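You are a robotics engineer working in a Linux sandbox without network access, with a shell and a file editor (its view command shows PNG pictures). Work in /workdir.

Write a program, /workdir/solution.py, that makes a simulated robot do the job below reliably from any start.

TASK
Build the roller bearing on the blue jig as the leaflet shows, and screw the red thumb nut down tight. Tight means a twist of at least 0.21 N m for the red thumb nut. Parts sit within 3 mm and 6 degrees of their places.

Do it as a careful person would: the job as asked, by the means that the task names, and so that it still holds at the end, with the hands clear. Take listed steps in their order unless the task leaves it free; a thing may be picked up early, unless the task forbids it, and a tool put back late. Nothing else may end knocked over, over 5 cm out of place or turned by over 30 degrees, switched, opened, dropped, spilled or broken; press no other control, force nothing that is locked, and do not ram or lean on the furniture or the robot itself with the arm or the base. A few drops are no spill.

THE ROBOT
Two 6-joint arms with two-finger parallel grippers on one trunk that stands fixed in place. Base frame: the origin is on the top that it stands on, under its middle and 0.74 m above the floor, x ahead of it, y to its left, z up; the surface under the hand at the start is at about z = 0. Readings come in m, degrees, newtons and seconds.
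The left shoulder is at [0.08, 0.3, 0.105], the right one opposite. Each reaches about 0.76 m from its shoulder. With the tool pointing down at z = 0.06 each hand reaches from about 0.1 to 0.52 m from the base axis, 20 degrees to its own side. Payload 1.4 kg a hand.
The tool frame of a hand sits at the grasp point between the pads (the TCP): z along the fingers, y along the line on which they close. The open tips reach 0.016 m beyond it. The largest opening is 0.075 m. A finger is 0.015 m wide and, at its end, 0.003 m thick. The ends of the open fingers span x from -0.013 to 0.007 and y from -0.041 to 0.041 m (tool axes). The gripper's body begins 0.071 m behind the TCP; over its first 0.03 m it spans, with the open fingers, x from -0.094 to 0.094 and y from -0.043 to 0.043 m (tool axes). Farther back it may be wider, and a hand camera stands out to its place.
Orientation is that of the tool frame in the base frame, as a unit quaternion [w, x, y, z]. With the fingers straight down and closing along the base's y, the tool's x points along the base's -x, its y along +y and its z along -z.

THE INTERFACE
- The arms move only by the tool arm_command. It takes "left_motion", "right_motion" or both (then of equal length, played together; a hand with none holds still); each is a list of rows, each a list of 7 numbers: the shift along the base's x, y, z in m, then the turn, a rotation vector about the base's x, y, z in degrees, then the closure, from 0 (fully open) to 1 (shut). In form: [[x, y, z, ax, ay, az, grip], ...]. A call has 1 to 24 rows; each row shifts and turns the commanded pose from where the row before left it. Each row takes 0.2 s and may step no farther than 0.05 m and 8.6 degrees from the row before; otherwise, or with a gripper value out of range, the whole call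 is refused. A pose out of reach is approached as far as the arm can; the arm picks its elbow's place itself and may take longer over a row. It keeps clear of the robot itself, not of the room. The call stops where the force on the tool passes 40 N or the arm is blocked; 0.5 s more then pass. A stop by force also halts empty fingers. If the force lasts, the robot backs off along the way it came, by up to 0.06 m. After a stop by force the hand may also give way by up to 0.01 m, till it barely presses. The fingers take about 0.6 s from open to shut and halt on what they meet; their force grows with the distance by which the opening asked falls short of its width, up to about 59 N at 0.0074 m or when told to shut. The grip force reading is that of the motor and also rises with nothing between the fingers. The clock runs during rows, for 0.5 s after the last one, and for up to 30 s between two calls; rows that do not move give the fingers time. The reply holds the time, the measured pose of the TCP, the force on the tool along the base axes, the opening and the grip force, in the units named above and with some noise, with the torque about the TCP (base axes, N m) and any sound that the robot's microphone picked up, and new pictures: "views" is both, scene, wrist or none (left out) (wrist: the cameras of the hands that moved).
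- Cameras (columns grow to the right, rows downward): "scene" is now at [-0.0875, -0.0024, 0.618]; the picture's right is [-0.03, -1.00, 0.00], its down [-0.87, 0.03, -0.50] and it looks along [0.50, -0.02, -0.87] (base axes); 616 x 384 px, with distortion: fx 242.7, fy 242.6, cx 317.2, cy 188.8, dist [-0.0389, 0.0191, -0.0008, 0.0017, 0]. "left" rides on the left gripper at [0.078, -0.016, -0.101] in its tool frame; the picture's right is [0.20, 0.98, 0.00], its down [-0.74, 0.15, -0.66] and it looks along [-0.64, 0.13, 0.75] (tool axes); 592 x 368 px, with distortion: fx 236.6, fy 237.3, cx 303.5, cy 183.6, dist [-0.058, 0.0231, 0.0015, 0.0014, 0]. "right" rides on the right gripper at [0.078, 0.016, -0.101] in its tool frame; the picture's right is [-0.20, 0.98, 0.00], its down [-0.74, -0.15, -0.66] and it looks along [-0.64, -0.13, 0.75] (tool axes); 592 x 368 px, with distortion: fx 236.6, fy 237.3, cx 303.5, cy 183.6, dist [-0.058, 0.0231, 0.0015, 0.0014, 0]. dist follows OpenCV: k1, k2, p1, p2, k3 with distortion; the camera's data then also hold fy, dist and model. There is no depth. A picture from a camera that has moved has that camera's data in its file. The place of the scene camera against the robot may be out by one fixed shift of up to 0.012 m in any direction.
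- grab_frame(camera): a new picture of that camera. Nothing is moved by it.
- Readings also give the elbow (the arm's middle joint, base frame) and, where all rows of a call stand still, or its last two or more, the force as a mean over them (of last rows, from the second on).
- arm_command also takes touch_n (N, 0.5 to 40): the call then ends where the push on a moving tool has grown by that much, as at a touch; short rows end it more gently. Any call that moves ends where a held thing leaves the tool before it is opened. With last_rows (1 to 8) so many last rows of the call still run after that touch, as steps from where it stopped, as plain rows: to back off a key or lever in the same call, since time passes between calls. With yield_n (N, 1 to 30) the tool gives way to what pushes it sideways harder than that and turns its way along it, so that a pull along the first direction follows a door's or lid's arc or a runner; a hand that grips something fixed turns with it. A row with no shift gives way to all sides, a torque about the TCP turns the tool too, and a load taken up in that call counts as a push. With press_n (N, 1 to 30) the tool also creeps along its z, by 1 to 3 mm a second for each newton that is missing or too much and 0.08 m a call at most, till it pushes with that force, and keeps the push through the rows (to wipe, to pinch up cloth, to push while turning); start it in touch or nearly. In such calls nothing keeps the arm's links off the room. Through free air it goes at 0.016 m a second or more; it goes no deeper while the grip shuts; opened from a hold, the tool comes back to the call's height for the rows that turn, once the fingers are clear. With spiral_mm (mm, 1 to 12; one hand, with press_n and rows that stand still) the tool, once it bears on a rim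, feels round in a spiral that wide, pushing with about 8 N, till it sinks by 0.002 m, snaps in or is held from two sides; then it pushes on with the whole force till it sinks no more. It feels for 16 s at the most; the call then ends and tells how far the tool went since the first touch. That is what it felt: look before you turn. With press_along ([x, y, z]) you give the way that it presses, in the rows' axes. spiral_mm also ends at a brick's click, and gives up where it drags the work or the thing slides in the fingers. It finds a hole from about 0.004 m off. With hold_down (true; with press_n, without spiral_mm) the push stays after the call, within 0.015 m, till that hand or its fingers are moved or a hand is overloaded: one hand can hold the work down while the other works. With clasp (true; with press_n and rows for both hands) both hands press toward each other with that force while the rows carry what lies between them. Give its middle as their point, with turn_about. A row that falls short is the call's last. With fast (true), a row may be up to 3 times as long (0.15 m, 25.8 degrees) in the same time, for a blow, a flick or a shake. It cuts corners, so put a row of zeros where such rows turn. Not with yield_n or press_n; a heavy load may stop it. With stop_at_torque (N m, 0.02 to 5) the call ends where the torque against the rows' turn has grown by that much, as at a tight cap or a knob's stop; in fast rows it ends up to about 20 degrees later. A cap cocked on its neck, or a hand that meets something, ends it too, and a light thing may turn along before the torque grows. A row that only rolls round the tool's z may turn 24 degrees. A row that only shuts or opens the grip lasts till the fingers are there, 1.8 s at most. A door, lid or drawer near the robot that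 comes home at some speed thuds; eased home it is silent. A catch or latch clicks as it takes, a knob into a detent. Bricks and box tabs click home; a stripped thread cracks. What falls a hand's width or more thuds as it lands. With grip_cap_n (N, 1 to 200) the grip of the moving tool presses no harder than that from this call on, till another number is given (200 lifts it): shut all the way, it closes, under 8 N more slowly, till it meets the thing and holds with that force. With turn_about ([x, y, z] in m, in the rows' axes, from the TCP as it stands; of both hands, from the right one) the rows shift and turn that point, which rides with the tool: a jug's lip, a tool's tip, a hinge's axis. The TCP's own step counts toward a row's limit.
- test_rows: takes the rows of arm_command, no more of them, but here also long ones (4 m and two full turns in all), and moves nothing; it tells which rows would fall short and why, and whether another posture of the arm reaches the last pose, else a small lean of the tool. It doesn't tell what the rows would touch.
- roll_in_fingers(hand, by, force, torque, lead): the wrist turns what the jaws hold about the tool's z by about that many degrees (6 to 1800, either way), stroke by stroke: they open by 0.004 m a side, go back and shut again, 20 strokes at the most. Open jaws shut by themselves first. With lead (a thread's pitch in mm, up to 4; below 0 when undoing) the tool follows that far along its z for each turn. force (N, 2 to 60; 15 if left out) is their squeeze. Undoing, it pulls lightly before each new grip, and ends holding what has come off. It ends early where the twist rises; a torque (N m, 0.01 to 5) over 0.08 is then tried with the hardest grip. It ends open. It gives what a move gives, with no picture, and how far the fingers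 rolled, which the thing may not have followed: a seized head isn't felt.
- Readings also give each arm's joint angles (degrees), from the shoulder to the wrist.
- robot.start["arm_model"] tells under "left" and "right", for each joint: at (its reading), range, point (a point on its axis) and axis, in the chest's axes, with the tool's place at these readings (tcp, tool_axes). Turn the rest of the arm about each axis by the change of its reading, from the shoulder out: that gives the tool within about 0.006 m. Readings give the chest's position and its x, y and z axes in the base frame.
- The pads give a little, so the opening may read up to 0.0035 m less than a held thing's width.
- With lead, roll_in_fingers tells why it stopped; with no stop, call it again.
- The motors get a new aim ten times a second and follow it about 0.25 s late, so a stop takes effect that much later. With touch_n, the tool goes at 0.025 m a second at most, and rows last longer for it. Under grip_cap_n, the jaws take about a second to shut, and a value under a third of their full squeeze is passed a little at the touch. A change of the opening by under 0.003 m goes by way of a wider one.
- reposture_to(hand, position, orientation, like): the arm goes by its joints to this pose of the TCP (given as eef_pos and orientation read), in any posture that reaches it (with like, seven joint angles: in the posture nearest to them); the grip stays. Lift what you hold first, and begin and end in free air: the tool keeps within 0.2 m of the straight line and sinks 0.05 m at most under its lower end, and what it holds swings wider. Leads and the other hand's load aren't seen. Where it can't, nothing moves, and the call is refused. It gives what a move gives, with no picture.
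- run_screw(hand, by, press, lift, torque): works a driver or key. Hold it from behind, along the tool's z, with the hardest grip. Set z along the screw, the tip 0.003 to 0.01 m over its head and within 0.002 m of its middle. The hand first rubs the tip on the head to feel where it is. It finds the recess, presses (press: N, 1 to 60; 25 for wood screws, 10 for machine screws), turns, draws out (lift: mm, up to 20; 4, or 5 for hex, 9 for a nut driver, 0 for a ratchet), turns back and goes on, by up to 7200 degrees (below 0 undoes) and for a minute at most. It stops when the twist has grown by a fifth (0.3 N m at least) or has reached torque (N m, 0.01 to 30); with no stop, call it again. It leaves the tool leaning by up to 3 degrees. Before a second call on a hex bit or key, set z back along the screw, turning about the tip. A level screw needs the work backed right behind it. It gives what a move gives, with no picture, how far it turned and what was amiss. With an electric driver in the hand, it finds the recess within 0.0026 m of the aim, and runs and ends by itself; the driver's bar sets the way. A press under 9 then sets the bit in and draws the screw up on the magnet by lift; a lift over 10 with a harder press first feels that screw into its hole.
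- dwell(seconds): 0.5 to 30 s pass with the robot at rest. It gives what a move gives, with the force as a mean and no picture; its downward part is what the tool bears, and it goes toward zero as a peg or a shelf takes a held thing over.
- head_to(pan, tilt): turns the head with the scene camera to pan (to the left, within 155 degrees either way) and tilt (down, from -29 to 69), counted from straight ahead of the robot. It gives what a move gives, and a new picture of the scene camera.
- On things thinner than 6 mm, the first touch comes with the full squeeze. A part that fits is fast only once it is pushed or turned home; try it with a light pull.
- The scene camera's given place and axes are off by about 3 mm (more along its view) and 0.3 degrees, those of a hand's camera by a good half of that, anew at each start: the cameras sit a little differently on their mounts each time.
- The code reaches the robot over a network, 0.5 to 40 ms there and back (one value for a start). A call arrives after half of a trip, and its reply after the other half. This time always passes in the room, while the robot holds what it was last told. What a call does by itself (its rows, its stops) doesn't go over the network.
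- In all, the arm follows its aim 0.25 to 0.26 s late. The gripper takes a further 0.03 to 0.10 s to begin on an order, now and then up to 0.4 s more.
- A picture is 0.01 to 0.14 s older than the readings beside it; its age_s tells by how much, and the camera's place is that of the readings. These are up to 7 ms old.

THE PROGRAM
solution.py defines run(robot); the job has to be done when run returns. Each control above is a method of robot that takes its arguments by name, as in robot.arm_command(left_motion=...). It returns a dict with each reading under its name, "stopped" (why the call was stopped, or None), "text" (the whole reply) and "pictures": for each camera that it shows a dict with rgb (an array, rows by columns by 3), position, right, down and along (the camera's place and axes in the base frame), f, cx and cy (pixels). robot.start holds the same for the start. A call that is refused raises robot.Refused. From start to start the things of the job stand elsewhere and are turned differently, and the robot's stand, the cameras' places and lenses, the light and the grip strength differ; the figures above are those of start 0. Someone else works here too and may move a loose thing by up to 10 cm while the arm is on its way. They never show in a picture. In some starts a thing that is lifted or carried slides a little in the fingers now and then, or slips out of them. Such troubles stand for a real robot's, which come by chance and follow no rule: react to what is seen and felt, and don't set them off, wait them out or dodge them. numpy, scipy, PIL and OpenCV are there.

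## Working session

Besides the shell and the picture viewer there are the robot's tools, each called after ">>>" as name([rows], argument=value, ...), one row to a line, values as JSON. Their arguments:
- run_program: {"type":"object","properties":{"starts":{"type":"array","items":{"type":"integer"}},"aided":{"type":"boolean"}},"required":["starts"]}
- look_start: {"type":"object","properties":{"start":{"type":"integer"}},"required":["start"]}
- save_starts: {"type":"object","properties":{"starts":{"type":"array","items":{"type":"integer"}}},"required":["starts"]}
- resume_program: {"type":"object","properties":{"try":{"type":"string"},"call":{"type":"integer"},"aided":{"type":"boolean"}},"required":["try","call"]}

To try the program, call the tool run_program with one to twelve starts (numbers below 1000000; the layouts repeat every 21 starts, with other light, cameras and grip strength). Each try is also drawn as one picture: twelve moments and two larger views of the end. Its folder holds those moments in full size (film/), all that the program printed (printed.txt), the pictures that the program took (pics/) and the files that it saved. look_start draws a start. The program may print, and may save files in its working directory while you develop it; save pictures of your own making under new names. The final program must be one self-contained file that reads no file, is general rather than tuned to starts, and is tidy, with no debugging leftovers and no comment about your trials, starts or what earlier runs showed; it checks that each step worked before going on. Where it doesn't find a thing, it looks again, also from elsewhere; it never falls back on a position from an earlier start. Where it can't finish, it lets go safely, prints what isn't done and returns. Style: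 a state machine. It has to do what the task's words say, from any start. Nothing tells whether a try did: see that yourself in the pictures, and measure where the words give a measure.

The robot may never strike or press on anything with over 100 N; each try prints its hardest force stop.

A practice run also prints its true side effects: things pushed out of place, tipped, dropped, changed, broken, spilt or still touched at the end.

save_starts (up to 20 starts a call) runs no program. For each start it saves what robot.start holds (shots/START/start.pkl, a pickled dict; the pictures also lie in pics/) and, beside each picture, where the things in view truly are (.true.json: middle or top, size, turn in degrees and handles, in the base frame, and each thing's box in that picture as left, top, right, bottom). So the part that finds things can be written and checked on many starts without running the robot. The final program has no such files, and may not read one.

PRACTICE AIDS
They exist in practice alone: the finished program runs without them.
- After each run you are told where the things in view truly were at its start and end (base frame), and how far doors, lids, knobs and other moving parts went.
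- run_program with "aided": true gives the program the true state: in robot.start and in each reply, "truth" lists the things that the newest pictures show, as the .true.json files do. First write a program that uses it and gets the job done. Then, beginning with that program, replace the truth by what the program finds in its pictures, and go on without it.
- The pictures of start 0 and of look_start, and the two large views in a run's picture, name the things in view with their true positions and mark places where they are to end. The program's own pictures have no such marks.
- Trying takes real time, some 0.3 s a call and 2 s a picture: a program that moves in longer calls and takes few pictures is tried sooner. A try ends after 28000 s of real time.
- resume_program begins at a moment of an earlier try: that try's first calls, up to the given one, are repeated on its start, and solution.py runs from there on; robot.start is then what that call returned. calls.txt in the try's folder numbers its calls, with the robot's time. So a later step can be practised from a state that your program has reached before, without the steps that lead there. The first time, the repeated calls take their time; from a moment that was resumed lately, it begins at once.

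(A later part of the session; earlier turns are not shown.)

View /workdir/v/a.png

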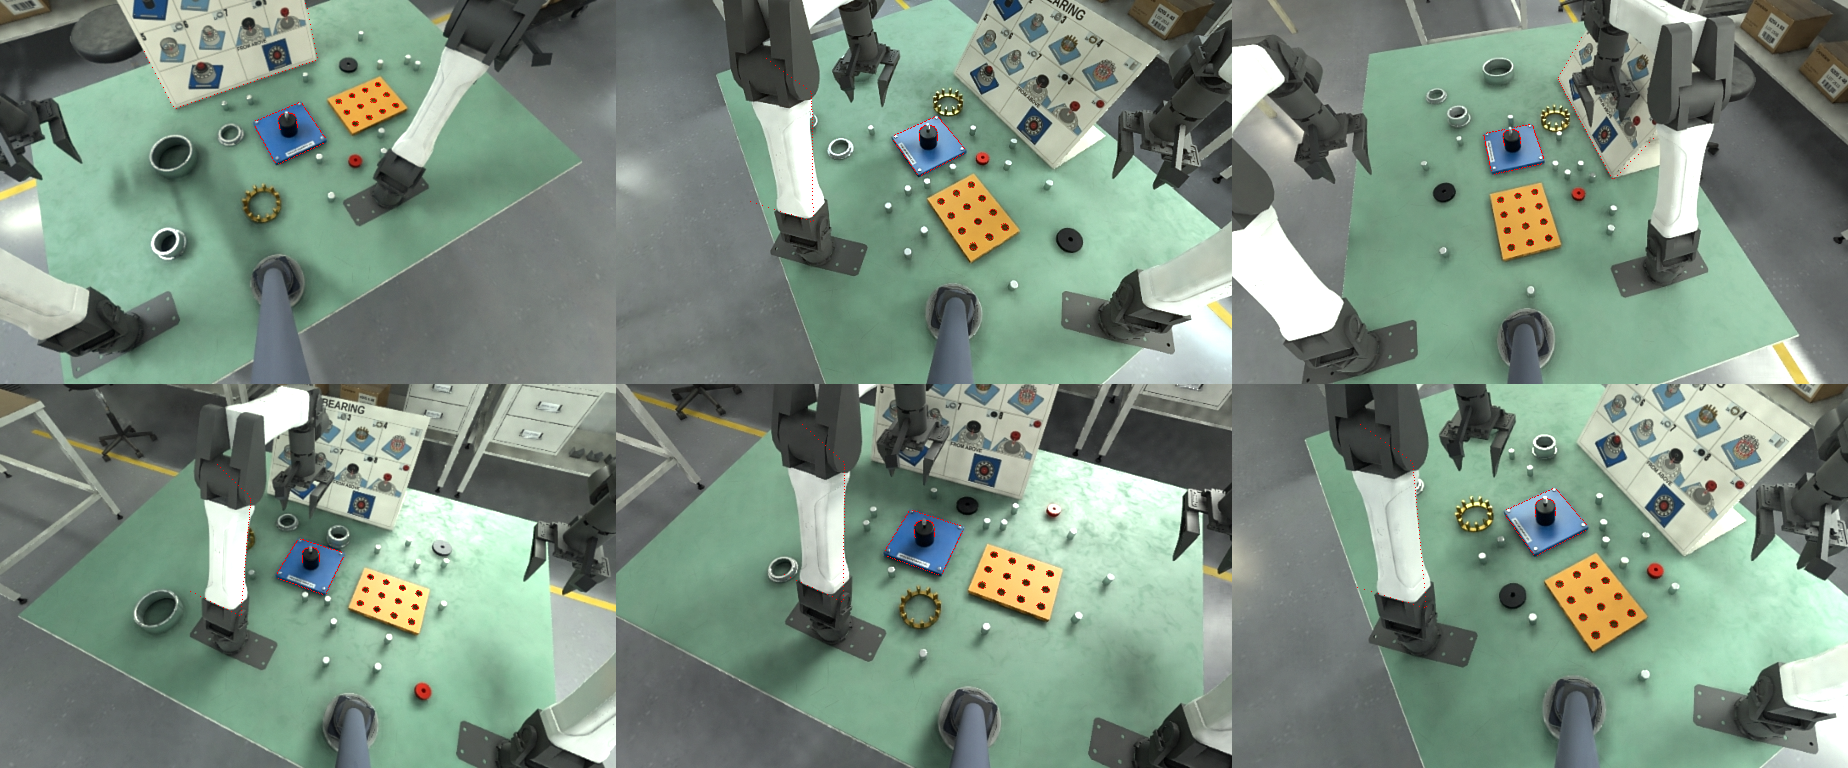

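```bash
cd /workdir && ls -la . src exp v && wc -l src/*.py && cat src/a_kin.py src/b_view.py
```

```text
.:
total 52
drwxr-xr-x  9 agent agent 4096 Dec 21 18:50 .
drwxr-xr-x 22 root  root  4096 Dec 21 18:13 ..
-rw-r--r--  1 agent agent 1453 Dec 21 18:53 dev.py
drwxr-xr-x  2 agent agent 4096 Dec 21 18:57 exp
-rw-r--r--  1 agent agent  744 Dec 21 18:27 mont.py
drwxr-xr-x  2 agent agent 4096 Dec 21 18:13 pics
drwxr-xr-x  6 agent agent 4096 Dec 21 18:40 runs
drwxr-xr-x 30 agent agent 4096 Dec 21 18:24 shots
-rw-r--r--  1 agent agent 5955 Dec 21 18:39 solution.py
drwxr-xr-x  2 agent agent 4096 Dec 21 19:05 src
drwxr-xr-x  3 agent agent 4096 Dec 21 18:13 start0
drwxr-xr-x  2 agent agent 4096 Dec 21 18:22 v

exp:
total 61520
drwxr-xr-x 2 agent agent     4096 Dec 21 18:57 .
drwxr-xr-x 9 agent agent     4096 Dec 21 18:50 ..
-rw-r--r-- 1 agent agent 31526469 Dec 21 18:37 D.pkl
-rw-r--r-- 1 agent agent 31401798 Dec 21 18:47 P.pkl
-rw-r--r-- 1 agent agent     2416 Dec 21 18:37 an1.py
-rw-r--r-- 1 agent agent     1800 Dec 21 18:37 an2.py
-rw-r--r-- 1 agent agent     1842 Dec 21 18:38 an3.py
-rw-r--r-- 1 agent agent     1221 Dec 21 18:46 an4.py
-rw-r--r-- 1 agent agent     3128 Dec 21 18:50 an5.py
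-rw-r--r-- 1 agent agent     2558 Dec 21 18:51 an6.py
-rw-r--r-- 1 agent agent     1045 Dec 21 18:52 an7.py
-rw-r--r-- 1 agent agent     1806 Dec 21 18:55 an8.py
-rw-r--r-- 1 agent agent     1729 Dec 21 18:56 an9.py
-rw-r--r-- 1 agent agent     1367 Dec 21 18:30 e1.py
-rw-r--r-- 1 agent agent     1842 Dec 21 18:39 e2.py
-rw-r--r-- 1 agent agent     4113 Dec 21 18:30 lib0.py
-rw-r--r-- 1 agent agent      755 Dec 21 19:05 t1.py

src:
total 48
drwxr-xr-x 2 agent agent 4096 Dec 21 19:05 .
drwxr-xr-x 9 agent agent 4096 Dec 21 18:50 ..
-rw-r--r-- 1 agent agent 5073 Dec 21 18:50 a_kin.py
-rw-r--r-- 1 agent agent 3786 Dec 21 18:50 b_view.py
-rw-r--r-- 1 agent agent 7482 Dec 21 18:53 c_fit.py
-rw-r--r-- 1 agent agent 5911 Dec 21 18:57 d_shapes.py
-rw-r--r-- 1 agent agent 5112 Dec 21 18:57 e_survey.py
-rw-r--r-- 1 agent agent 1712 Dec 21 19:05 f_body.py

v:
total 2384
drwxr-xr-x 2 agent agent    4096 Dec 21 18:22 .
drwxr-xr-x 9 agent agent    4096 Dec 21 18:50 ..
-rw-r--r-- 1 agent agent 2112000 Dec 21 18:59 a.png
-rw-r--r-- 1 agent agent  317466 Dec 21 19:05 b.png
  168 src/a_kin.py
   76 src/b_view.py
  157 src/c_fit.py
  144 src/d_shapes.py
  106 src/e_survey.py
   39 src/f_body.py
  690 total
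"""Build the roller bearing on the blue jig and screw the red thumb nut tight.

The head camera finds the parts; the hand cameras measure each of them, the
part in the fingers and the jig from close by.  The job is a state machine
(class Job).  Lengths are in m and angles in radians unless a name says else.
"""
import cv2
import numpy as np
from scipy import ndimage
from scipy.optimize import least_squares
from scipy.spatial.transform import Rotation

MM = 1e-3
DEG = np.pi / 180
UP = np.array([0.0, 0.0, 1.0])

# --------------------------------------------------------------------------
# Poses and kinematics
# --------------------------------------------------------------------------


def rot_x(a):
    c, s = np.cos(a), np.sin(a)
    return np.array([[1, 0, 0], [0, c, -s], [0, s, c]])


def rot_y(a):
    c, s = np.cos(a), np.sin(a)
    return np.array([[c, 0, s], [0, 1, 0], [-s, 0, c]])


def rot_z(a):
    c, s = np.cos(a), np.sin(a)
    return np.array([[c, -s, 0], [s, c, 0], [0, 0, 1]])


def rot_vec(v):
    return cv2.Rodrigues(np.asarray(v, float))[0]


def vec_of(rot):
    return Rotation.from_matrix(rot).as_rotvec()


def wrap(a, period=2 * np.pi):
    return (a + period / 2) % period - period / 2


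def unit(v):
    return v / (np.linalg.norm(v, axis=-1, keepdims=True) + 1e-12)


def heading(a):
    return np.array([np.cos(a), np.sin(a), 0.0])


def flat_distance(a, b):
    return float(np.hypot(a[0] - b[0], a[1] - b[1]))


class Pose:
    """A frame: its origin p and its axes, the columns of R."""

    def __init__(self, p=(0, 0, 0), R=None):
        self.p = np.array(p, float)
        self.R = np.eye(3) if R is None else R

    def __matmul__(self, other):
        return Pose(self.p + self.R @ other.p, self.R @ other.R)

    def inv(self):
        return Pose(-self.R.T @ self.p, self.R.T)

    def to_world(self, points):
        return points @ self.R.T + self.p

    def to_local(self, points):
        return (points - self.p) @ self.R

    def shifted(self, step):
        return Pose(self.p + step, self.R)

    def nudged(self, twist):
        """Shifted by twist[:3] and turned about its origin by twist[3:]."""
        return Pose(self.p + twist[:3], rot_vec(twist[3:]) @ self.R)

    def twist_to(self, other):
        return np.r_[other.p - self.p, vec_of(other.R @ self.R.T)]

    @property
    def yaw(self):
        return float(np.arctan2(self.R[1, 0], self.R[0, 0]))

    @property
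    def tilt(self):
        return float(np.arccos(np.clip(self.R[2, 2], -1, 1)))


FINGERS_DOWN = np.diag([-1.0, 1.0, -1.0])
FLANGE_TO_TOOL = np.array([[0, 0, 1.0], [0, 1, 0], [-1, 0, 0]])
WRIST_TO_TCP = np.array([0.044, 0.0, 0.1663])
SIDE = {"left": 1, "right": -1}
UPPER_ARM, FOREARM, WRIST_LINK = 0.264, np.array([0.245, 0.0, 0.06]), 0.074


def tool_axes(yaw, pitch=0.0, roll=0.0):
    """Fingers down, the camera looking along yaw; pitch tips them that way."""
    return rot_z(yaw) @ rot_y(-pitch) @ rot_x(roll) @ FINGERS_DOWN


def arm_base(hand):
    return np.array([0.06, 0.3 * SIDE[hand], 0.105])


def arm_chain(hand, q):
    """The tool's pose and the places of shoulder, elbow and both wrist joints."""
    R = rot_z(q[0])
    shoulder = arm_base(hand) + R[:, 0] * 0.02
    R = R @ rot_y(q[1])
    elbow = shoulder + R[:, 2] * UPPER_ARM
    R = R @ rot_y(q[2])
    wrist = elbow + R @ FOREARM
    R = R @ rot_y(q[3])
    swivel = wrist + R[:, 0] * WRIST_LINK
    R = R @ rot_z(q[4]) @ rot_x(q[5]) @ FLANGE_TO_TOOL
    return Pose(swivel + R @ WRIST_TO_TCP, R), (shoulder, elbow, wrist, swivel)


def forward(hand, q):
    return arm_chain(hand, q)[0]


def inverse(hand, tool):
    """The elbow-up joint angles for a pose of the tool; None if it is too far."""
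    w = tool.p - tool.R @ WRIST_TO_TCP - arm_base(hand)
    swing = np.arctan2(w[1], w[0])
    m = rot_z(-swing) @ tool.R @ FLANGE_TO_TOOL.T
    dip = np.arctan2(-m[2, 0], m[0, 0])
    r = np.hypot(w[0], w[1]) - 0.02 - WRIST_LINK * np.cos(dip)
    z = w[2] + WRIST_LINK * np.sin(dip)
    d = np.hypot(r, z)
    c = (UPPER_ARM ** 2 + d * d - FOREARM @ FOREARM) / (2 * UPPER_ARM * d)
    if abs(c) > 1:
        return None
    lean = np.arctan2(r, z) - np.arccos(c)
    rise = np.arctan2(z - UPPER_ARM * np.cos(lean), r - UPPER_ARM * np.sin(lean))
    bend = np.arctan2(FOREARM[2], FOREARM[0]) - rise - lean
    return np.array([swing, lean, bend, dip - lean - bend,
                     np.arcsin(np.clip(m[1, 0], -1, 1)), np.arctan2(-m[1, 2], m[1, 1])])


def joints_of_reading(hand, a):
    s = SIDE[hand]
    return np.array([-s * a[0], a[1], a[3] - 90, a[4], s * (a[5] - 90), -s * a[6]]) * DEG


def reading_of_joints(hand, q):
    s, d = SIDE[hand], q / DEG
    return [float(v) for v in (-s * d[0], d[1], 0, d[2] + 90, d[3], 90 + s * d[4], -s * d[5])]


JOINT_LOW = np.array([-140, -60, -70, -88, -88, -118]) * DEG
JOINT_HIGH = np.array([140, 110, 85, 88, 88, 118]) * DEG


def joint_room(q):
    """How far the nearest joint is from its end; below zero past it."""
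    return -1.0 if q is None else float(np.minimum(q - JOINT_LOW, JOINT_HIGH - q).min())


# --------------------------------------------------------------------------
# Pictures
# --------------------------------------------------------------------------

BENCH_GREEN = np.array([0.50, 0.66, 0.555])


class View:
    """A picture with its camera; colours are balanced on the green bench."""

    def __init__(self, picture, pose=None):
        self.focal = np.array([picture["f"], picture.get("fy", picture["f"])])
        self.middle = np.array([picture["cx"], picture["cy"]])
        self.dist = np.array(picture.get("dist", np.zeros(5)), float)
        axes = np.array([picture["right"], picture["down"], picture["along"]]).T
        self.told = Pose(picture["position"], Rotation.from_matrix(axes).as_matrix())
        self.pose = pose or self.told
        self.raw = np.asarray(picture["rgb"], np.float32) / 255
        self.height, self.width = self.raw.shape[:2]
        self.hidden = np.zeros((self.height, self.width), np.uint8)
        self.rgb = self.raw

    def bench_colour(self):
        """The commonest greenish colour where the picture shows the bench's plane."""
        v, u = np.mgrid[2:self.height:4, 2:self.width:4].reshape(2, -1)
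        rays = self.rays(np.c_[u, v])
        colours = self.raw[v, u][(rays[:, 2] < -0.5 * np.linalg.norm(rays, axis=1))] + 0.01
        ratio = np.log(colours[:, 1:2] / colours[:, ::2])
        green = (ratio.sum(1) > 0.2) & (ratio.min(1) > -0.02) & (ratio.max(1) < 0.7)
        green &= (colours[:, 1] > 0.2) & (colours[:, 1] < 0.97)
        return np.median(colours[green], axis=0) if green.sum() > 200 else None

    def balance(self, bench):
        self.rgb = self.raw * (BENCH_GREEN / bench).astype(np.float32)
        return self

    def project(self, points, pose=None):
        c = (pose or self.pose).to_local(points)
        depth = np.maximum(c[..., 2], 1e-3)
        x, y = c[..., 0] / depth, c[..., 1] / depth
        k1, k2, p1, p2, k3 = self.dist
        r = np.minimum(x * x + y * y, 4.0)
        g = 1 + r * (k1 + r * (k2 + r * k3))
        return np.stack([x * g + 2 * p1 * x * y + p2 * (r + 2 * x * x),
                         y * g + 2 * p2 * x * y + p1 * (r + 2 * y * y)], -1) * self.focal + self.middle

    def rays(self, pixels):
        seen = (np.asarray(pixels, float) - self.middle) / self.focal
        true = cv2.undistortPoints(seen.reshape(-1, 1, 2), np.eye(3), self.dist).reshape(-1, 2)
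        return np.c_[true, np.ones(len(true))] @ self.pose.R.T

    def on_plane(self, pixels, z):
        rays = self.rays(pixels)
        return self.pose.p + rays * ((z - self.pose.p[2]) / np.minimum(rays[:, 2], -1e-6))[:, None]

    def shows(self, pixels, margin=2):
        """Which pixels lie in the picture and are not covered by the robot."""
        u, v = pixels[..., 0], pixels[..., 1]
        inside = (u >= margin) & (u < self.width - 1 - margin) & (v >= margin) & (v < self.height - 1 - margin)
        u, v = np.where(inside, u + 0.5, 0).astype(int), np.where(inside, v + 0.5, 0).astype(int)
        return inside & (self.hidden[v, u] == 0)

    def sample(self, pixels, smooth=False):
        """The colours at pixels, an array of rows by columns by 2."""
        return cv2.remap(self.rgb, pixels.astype(np.float32), None,
                         cv2.INTER_CUBIC if smooth else cv2.INTER_LINEAR, borderMode=cv2.BORDER_REPLICATE)

    def hide(self, corners, margin=2):
        """Mark the convex body with these corners as covering the picture."""
        corners = corners[self.pose.to_local(corners)[:, 2] > 0.01]
        if len(corners) >= 3:
            hull = cv2.convexHull(np.clip(self.project(corners), -3000, 3000).round().astype(np.int32))
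            cv2.fillConvexPoly(self.hidden, hull, 1)
            cv2.polylines(self.hidden, [hull], True, 1, 2 * margin + 1)
```

```bash
cd /workdir && cat src/c_fit.py src/d_shapes.py
```

```text
# --------------------------------------------------------------------------
# Fitting outlines to pictures
# --------------------------------------------------------------------------


class Outline:
    """Edge points of a body, the way along the edge and out of it at each, and a
    cue: the colour weights by which the inside should exceed the outside."""

    def __init__(self, points, along, out, cue):
        self.points = np.asarray(points, float).reshape(-1, 3)
        self.along, self.out, self.cue = (np.broadcast_to(a, self.points.shape) for a in (along, out, cue))

    def fields(self):
        return self.points, self.along, self.out, self.cue

    def __add__(self, other):
        return Outline(*(np.vstack(pair) for pair in zip(self.fields(), other.fields())))

    def __getitem__(self, keep):
        return Outline(*(a[keep] for a in self.fields()))

    def __len__(self):
        return len(self.points)

    def moved(self, pose):
        return Outline(pose.to_world(self.points), self.along @ pose.R.T, self.out @ pose.R.T, self.cue)


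def circle_edge(radius, z, cue, count, bore=False, start=0.0, span=2 * np.pi):
    a = start + (np.arange(count) + 0.5) * span / count
    out = np.c_[np.cos(a), np.sin(a), 0 * a]
    return Outline(out * radius + UP * z, np.cross(UP, out), -out if bore else out, cue)


def line_edge(a, b, out, cue, count):
    a, b = np.array(a, float), np.array(b, float)
    return Outline(a + np.outer((np.arange(count) + 0.5) / count, b - a), unit(b - a), np.array(out, float), cue)


def behind(points, eye, tube, margin=0.0):
    """Which points a tube (bore, radius, foot, top) about the z axis hides from the eye."""
    bore, radius, foot, top = tube
    d = eye - points
    dz = np.where(np.abs(d[:, 2]) < 1e-9, 1e-9, d[:, 2])
    ends = np.sort(np.c_[foot - margin - points[:, 2], top + margin - points[:, 2]] / dz[:, None], axis=1).clip(0, 1)
    nearest = -(points[:, :2] * d[:, :2]).sum(1) / ((d[:, :2] ** 2).sum(1) + 1e-12)
    steps = np.c_[ends, np.clip(nearest, ends[:, 0], ends[:, 1])]
    r = np.linalg.norm(points[:, None, :2] + steps[..., None] * d[:, None, :2], axis=2)
    return (ends[:, 1] > ends[:, 0]) & (r[:, 2] < radius + margin) & (r.max(1) > bore - margin)


def in_picture(view, edges):
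    """Pixels and outward normals of edges that are given in the base frame."""
    pixels = view.project(edges.points)
    along = unit(view.project(edges.points + 1e-4 * edges.along) - pixels)
    normal = np.c_[along[:, 1], -along[:, 0]]
    out = view.project(edges.points + 1e-4 * edges.out) - pixels
    return pixels, normal * np.where((normal * out).sum(1) < 0, -1, 1)[:, None]


def edge_steps(view, pixels, normal, cue, reach):
    """Where along each normal the cued colour step lies, and how strong it is."""
    pitch = 0.25
    along = np.arange(-reach - 1, reach + 1.01, pitch)
    level = (view.sample(pixels[:, None] + normal[:, None] * along[None, :, None], True) * cue[:, None]).sum(2)
    step, along = level[:, :-6] - level[:, 6:], along[3:-3]
    peak = (step[:, 1:-1] >= step[:, :-2]) & (step[:, 1:-1] > step[:, 2:])
    k = (np.where(peak, step[:, 1:-1], 0) * (1 - 0.4 * (along[1:-1] / reach) ** 2)).argmax(1) + 1
    rows = np.arange(len(k))
    a, b, c = step[rows, k - 1], step[rows, k], step[rows, k + 1]
    shift = np.clip((a - c) / np.minimum(2 * (a - 2 * b + c), -1e-9), -1, 1)
    return along[k] + pitch * shift, np.where(peak[rows, k - 1], b, 0)


FAINT_STEP, CLEAR_STEP = 0.025, 0.10


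def match_scores(view, edges, shifts, gap=1.2):
    """How well edges in the base frame match the picture after each of the shifts."""
    normal = in_picture(view, edges)[1] * gap
    pixels = view.project(edges.points[None] + shifts[:, None])
    step = ((view.sample(pixels - normal) - view.sample(pixels + normal)) * edges.cue).sum(2)
    seen = view.shows(pixels)
    return (np.tanh(step / CLEAR_STEP) * seen).sum(1) / np.maximum(seen.sum(1), 0.5 * len(edges))


def grid_shifts(radius, pitch, a=(1.0, 0, 0), b=(0, 1.0, 0)):
    steps = np.arange(-np.ceil(radius / pitch), np.ceil(radius / pitch) + 1) * pitch
    i, j = (g.ravel() for g in np.meshgrid(steps, steps))
    keep = np.hypot(i, j) <= radius + 0.5 * pitch
    return np.outer(i[keep], a) + np.outer(j[keep], b)


class Fit:
    """A body's pose as one picture shows it; support is the share of its visible
    edges that were found, information the weight of the twist about pivot."""

    def __init__(self, pose, support=0.0, count=0, information=None, edges=None):
        self.pose, self.support, self.count, self.information, self.edges = pose, support, count, information, edges


def fit_outline(view, shape, pose, spread, search=0.0, prior=None, pivot=None, covers=(), reaches=(3, 2, 1.5, 1.5)):
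    """Fit shape (eye -> Outline, in the body's frame) to a view, starting at pose.

    spread holds the doubt about the prior pose (shift, then turn about pivot, in
    the base frame, or a matrix whose columns are the doubtful twists); search
    is how far to look sideways first; covers are (pose, tube) that hide edges.
    """
    prior = prior or pose
    pivot = Pose(prior.p if pivot is None else pivot)
    spread = np.diag(spread) if np.ndim(spread) == 1 else spread

    def edges_at(body):
        edges = shape(body.to_local(view.pose.p)).moved(body)
        for frame, tube in covers:
            edges = edges[~behind(frame.to_local(edges.points), frame.to_local(view.pose.p), tube, 1.5 * MM)]
        return edges

    def body_at(twist):
        return pivot.nudged(twist) @ pivot.inv() @ prior

    edges = edges_at(pose)
    if len(edges) < 6:
        return Fit(pose)
    if search:
        pixel = np.linalg.norm(edges.points.mean(0) - view.pose.p) / view.focal[0]
        shifts = grid_shifts(search, max(pixel, search / 25))
        scores = match_scores(view, edges[::1 + len(edges) // 150], shifts)
        pose = pose.shifted(shifts[np.argmax(scores - 0.1 * (shifts ** 2).sum(1) / search ** 2)])
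    x = np.linalg.lstsq(spread, pivot.twist_to(pose @ prior.inv() @ pivot), rcond=1e-6)[0]
    for reach in reaches:
        body = body_at(spread @ x)
        edges = edges_at(body)
        if len(edges) >= 6:
            pixels, normal = in_picture(view, edges)
            seen = view.shows(pixels)
            edges, pixels, normal = edges[seen], pixels[seen], normal[seen]
        if len(edges) < 6:
            return Fit(pose)
        offset, strength = edge_steps(view, pixels, normal, edges.cue, reach)
        trust = np.clip((strength - FAINT_STEP) / (CLEAR_STEP - FAINT_STEP), 0, 1)
        lever = edges.points - (pivot.p + (spread @ x)[:3])
        pull = np.stack([((view.project(edges.points + 1e-5 * e) - pixels) * normal).sum(1) / 1e-5 for e in np.eye(3)], 1)
        slope = np.c_[pull, np.cross(lever, pull)]
        jacobian, step = slope @ spread, np.zeros(len(x))
        noise = 0.25 * np.sqrt(max(1.0, len(edges) / 30))
        for width in (reach, reach / 2, 0.5, 0.4):
            weight = trust / (1 + ((offset - jacobian @ step) / width) ** 2) / noise ** 2
            step = np.linalg.solve(jacobian.T @ (weight[:, None] * jacobian) + np.eye(len(x)),
                                   jacobian.T @ (weight * offset) - x)
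        x = x + step
    found = (strength > FAINT_STEP) & (np.abs(offset - jacobian @ step) < 0.8)
    return Fit(body_at(spread @ x), float(found.mean()), int(found.sum()),
               slope.T @ (weight[:, None] * slope), edges)


# --------------------------------------------------------------------------
# What the things look like.  Each frame has its origin in the middle of the
# thing's foot; a tube is (bore, radius, foot, top).
# --------------------------------------------------------------------------

STEEL = np.array([1.0, -0.9, 0.5])
DARK = np.array([-0.3, -0.4, -0.3])
BLUE = np.array([-0.1, -0.9, 1.0])
BRASS = np.array([0.8, 0.1, -0.9])
RED = np.array([0.6, -0.6, 0.0])
PAPER = np.array([0.8, -0.5, 0.3])

PLATE_HALF, PLATE_TOP = 70 * MM, 12 * MM
POST = (0.0, 21.9 * MM, PLATE_TOP, 56.5 * MM)
STUD = (0.0, 4 * MM, POST[3], 81 * MM)
TRAY_HALF, TRAY_PITCH, TRAY_HOLE = np.array([66, 87]) * MM, 42 * MM, 7.7 * MM
LEAFLET_HALF, LEAFLET_SLANT, LEAFLET_LEAN, LEAFLET_DEPTH = 0.217, 0.31, 30 * DEG, 0.19
POCKETS = 12
POCKET_STEP = 2 * np.pi / POCKETS
PITCH_RADIUS, POCKET_RADIUS = 36.7 * MM, 7.9 * MM
CAGE_BASE = (33 * MM, 41.5 * MM, 0.0, 5 * MM)
CAGE_TOP = 27 * MM


def unhidden(edges, eye, tubes):
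    for tube in tubes:
        edges = edges[~behind(edges.points, eye, tube, -0.5 * MM)]
    return edges


def near_half(radius, z, cue, count, eye, far=False, bore=False, span=0.85):
    """The arc of a circle that is turned toward the eye, or the rest of it."""
    half = np.arccos(min(radius / max(np.hypot(eye[0], eye[1]), 1e-6), 1.0))
    half = (np.pi - half if far else half) * span
    return circle_edge(radius, z, cue, count, bore, np.arctan2(eye[1], eye[0]) + far * np.pi - half, 2 * half)


def flanks(radius, foot, top, cue, count, eye):
    """The two lines along which a cylinder's side turns away from the eye."""
    half = np.arccos(min(radius / max(np.hypot(eye[0], eye[1]), 1e-6), 1.0))
    a, b = (heading(np.arctan2(eye[1], eye[0]) + s * half) for s in (-1, 1))
    return (line_edge(a * radius + UP * foot, a * radius + UP * top, a, cue, count)
            + line_edge(b * radius + UP * foot, b * radius + UP * top, b, cue, count))


def slab_shape(half, cue, eye):
    edges = []
    for k in range(4):
        out, side = heading(k * np.pi / 2), heading((k + 1) * np.pi / 2) * (half[1 - k % 2] - 5 * MM)
        near = eye @ out > half[k % 2]
        middle = out * (half[k % 2] - 0.4 * MM) + UP * 0.9 * MM if near else out * half[k % 2] + UP * (PLATE_TOP - 0.5 * MM)
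        edges.append(line_edge(middle - side, middle + side, out, cue, 30))
    return sum(edges[1:], edges[0])


def plate_shape(eye):
    return unhidden(slab_shape([PLATE_HALF] * 2, BLUE, eye), eye, [(0.0, POST[1] + 3 * MM, 0.0, POST[3] + 3 * MM)])


def jig_shape(eye):
    post = (near_half(POST[1] - 0.4 * MM, POST[3] - 1.6 * MM, DARK, 24, eye, far=True)
            + flanks(POST[1], POST[2] + 8 * MM, POST[3] - 3 * MM, DARK, 8, eye))
    return plate_shape(eye) + post[~behind(post.points, eye, STUD, 1.5 * MM)]


def tray_shape(eye):
    hole = circle_edge(TRAY_HOLE, PLATE_TOP, np.array([0.7, 0.3, 0.0]), 12, bore=True)
    holes = [hole.moved(Pose(np.array([i, j, 0]) * TRAY_PITCH)) for i in (-1, 0, 1) for j in (-1.5, -0.5, 0.5, 1.5)]
    return sum(holes[1:], holes[0])


def leaflet_corners():
    rise = np.array([np.sin(LEAFLET_LEAN), 0, np.cos(LEAFLET_LEAN)]) * LEAFLET_SLANT
    left, right = np.array([0, LEAFLET_HALF, 0]), np.array([0, -LEAFLET_HALF, 0])
    return np.array([left, right, right + rise, left + rise, left + [LEAFLET_DEPTH, 0, 0], right + [LEAFLET_DEPTH, 0, 0]])


def leaflet_shape(eye):
    left, right, top_right, top_left = leaflet_corners()[:4]
    return (line_edge(left, right, (-1, 0, 0), PAPER, 40)
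            + line_edge(right, (right + top_right) / 2, (0, -1, 0), PAPER, 12)
            + line_edge(left, (left + top_left) / 2, (0, 1, 0), PAPER, 12))


def finger_shape(opening):
    edges = []
    for s in (1, -1):
        def at(x, y, z):
            return np.array([x * MM, s * (opening / 2 + y * MM), z * MM])
        edges += [line_edge(at(-8.8, 0, 12), at(-24.5, 0, -8), (0, -s, 0), DARK, 14),
                  line_edge(at(6.33, 3.36, 10), at(6.33, 6.55, -8), (0, s, 0), DARK, 14),
                  line_edge(at(5.58, 0.8, 16), at(5.58, 1.8, 16), UP, DARK, 3)]
    return sum(edges[1:], edges[0])


FINGER_SECTIONS = np.array([(16.5, -3, 6, 2.5), (11, -10, 6.5, 3.3), (-12, -28, 7, 7), (-52, -52, 9, 24), (-71, -62, 9, 24)]) * MM


def finger_blocks(opening):
    """The corners of the convex pieces of both fingers, in the tool's frame."""
    return [np.array([(x, s * (opening / 2 + y), z) for z, x0, x1, thick in FINGER_SECTIONS[k:k + 2]
                      for x in (x0, x1) for y in (0, thick)])
            for s in (1, -1) for k in range(len(FINGER_SECTIONS) - 1)]


def block(x, y, z):
    return np.array([(a, b, c) for a in x for b in y for c in z], float)


HAND_BODY = block((-0.094, 0.012), (-0.066, 0.066), (-0.13, -0.066))


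def prong_corners():
    """Half of a prong's section, from the cage's bore to its outside; the pockets lie on the x axis."""
    r = np.linspace(CAGE_BASE[0], CAGE_BASE[1], 5)
    return r, np.arccos((r * r + PITCH_RADIUS ** 2 - POCKET_RADIUS ** 2) / (2 * r * PITCH_RADIUS))


def inner_ring_shape(eye):
    top = circle_edge(29 * MM, 30.2 * MM, STEEL, 48) + circle_edge(22.3 * MM, 30.2 * MM, STEEL, 40, bore=True)
    return top


def angle_ring_shape(eye):
    return (circle_edge(22.3 * MM, 13.2 * MM, STEEL, 40, bore=True)
            + unhidden(circle_edge(32.5 * MM, 5 * MM, STEEL, 48), eye, [(0, 29 * MM, 0, 14 * MM)]))


def outer_ring_shape(eye):
    return circle_edge(50 * MM, 35 * MM, STEEL, 70) + circle_edge(44.5 * MM, 35 * MM, STEEL, 70, bore=True)


def roller_shape(eye):
    return circle_edge(7.3 * MM, 24.4 * MM, STEEL, 24)


def disc_shape(eye):
    return (near_half(27 * MM, 9.5 * MM, DARK, 36, eye, far=True, span=1) + near_half(27 * MM, 0.5 * MM, DARK, 24, eye))


def nut_shape(eye):
    return (near_half(16 * MM, 14 * MM, RED, 30, eye, far=True, span=1) + near_half(16 * MM, 0.5 * MM, RED, 18, eye))
```

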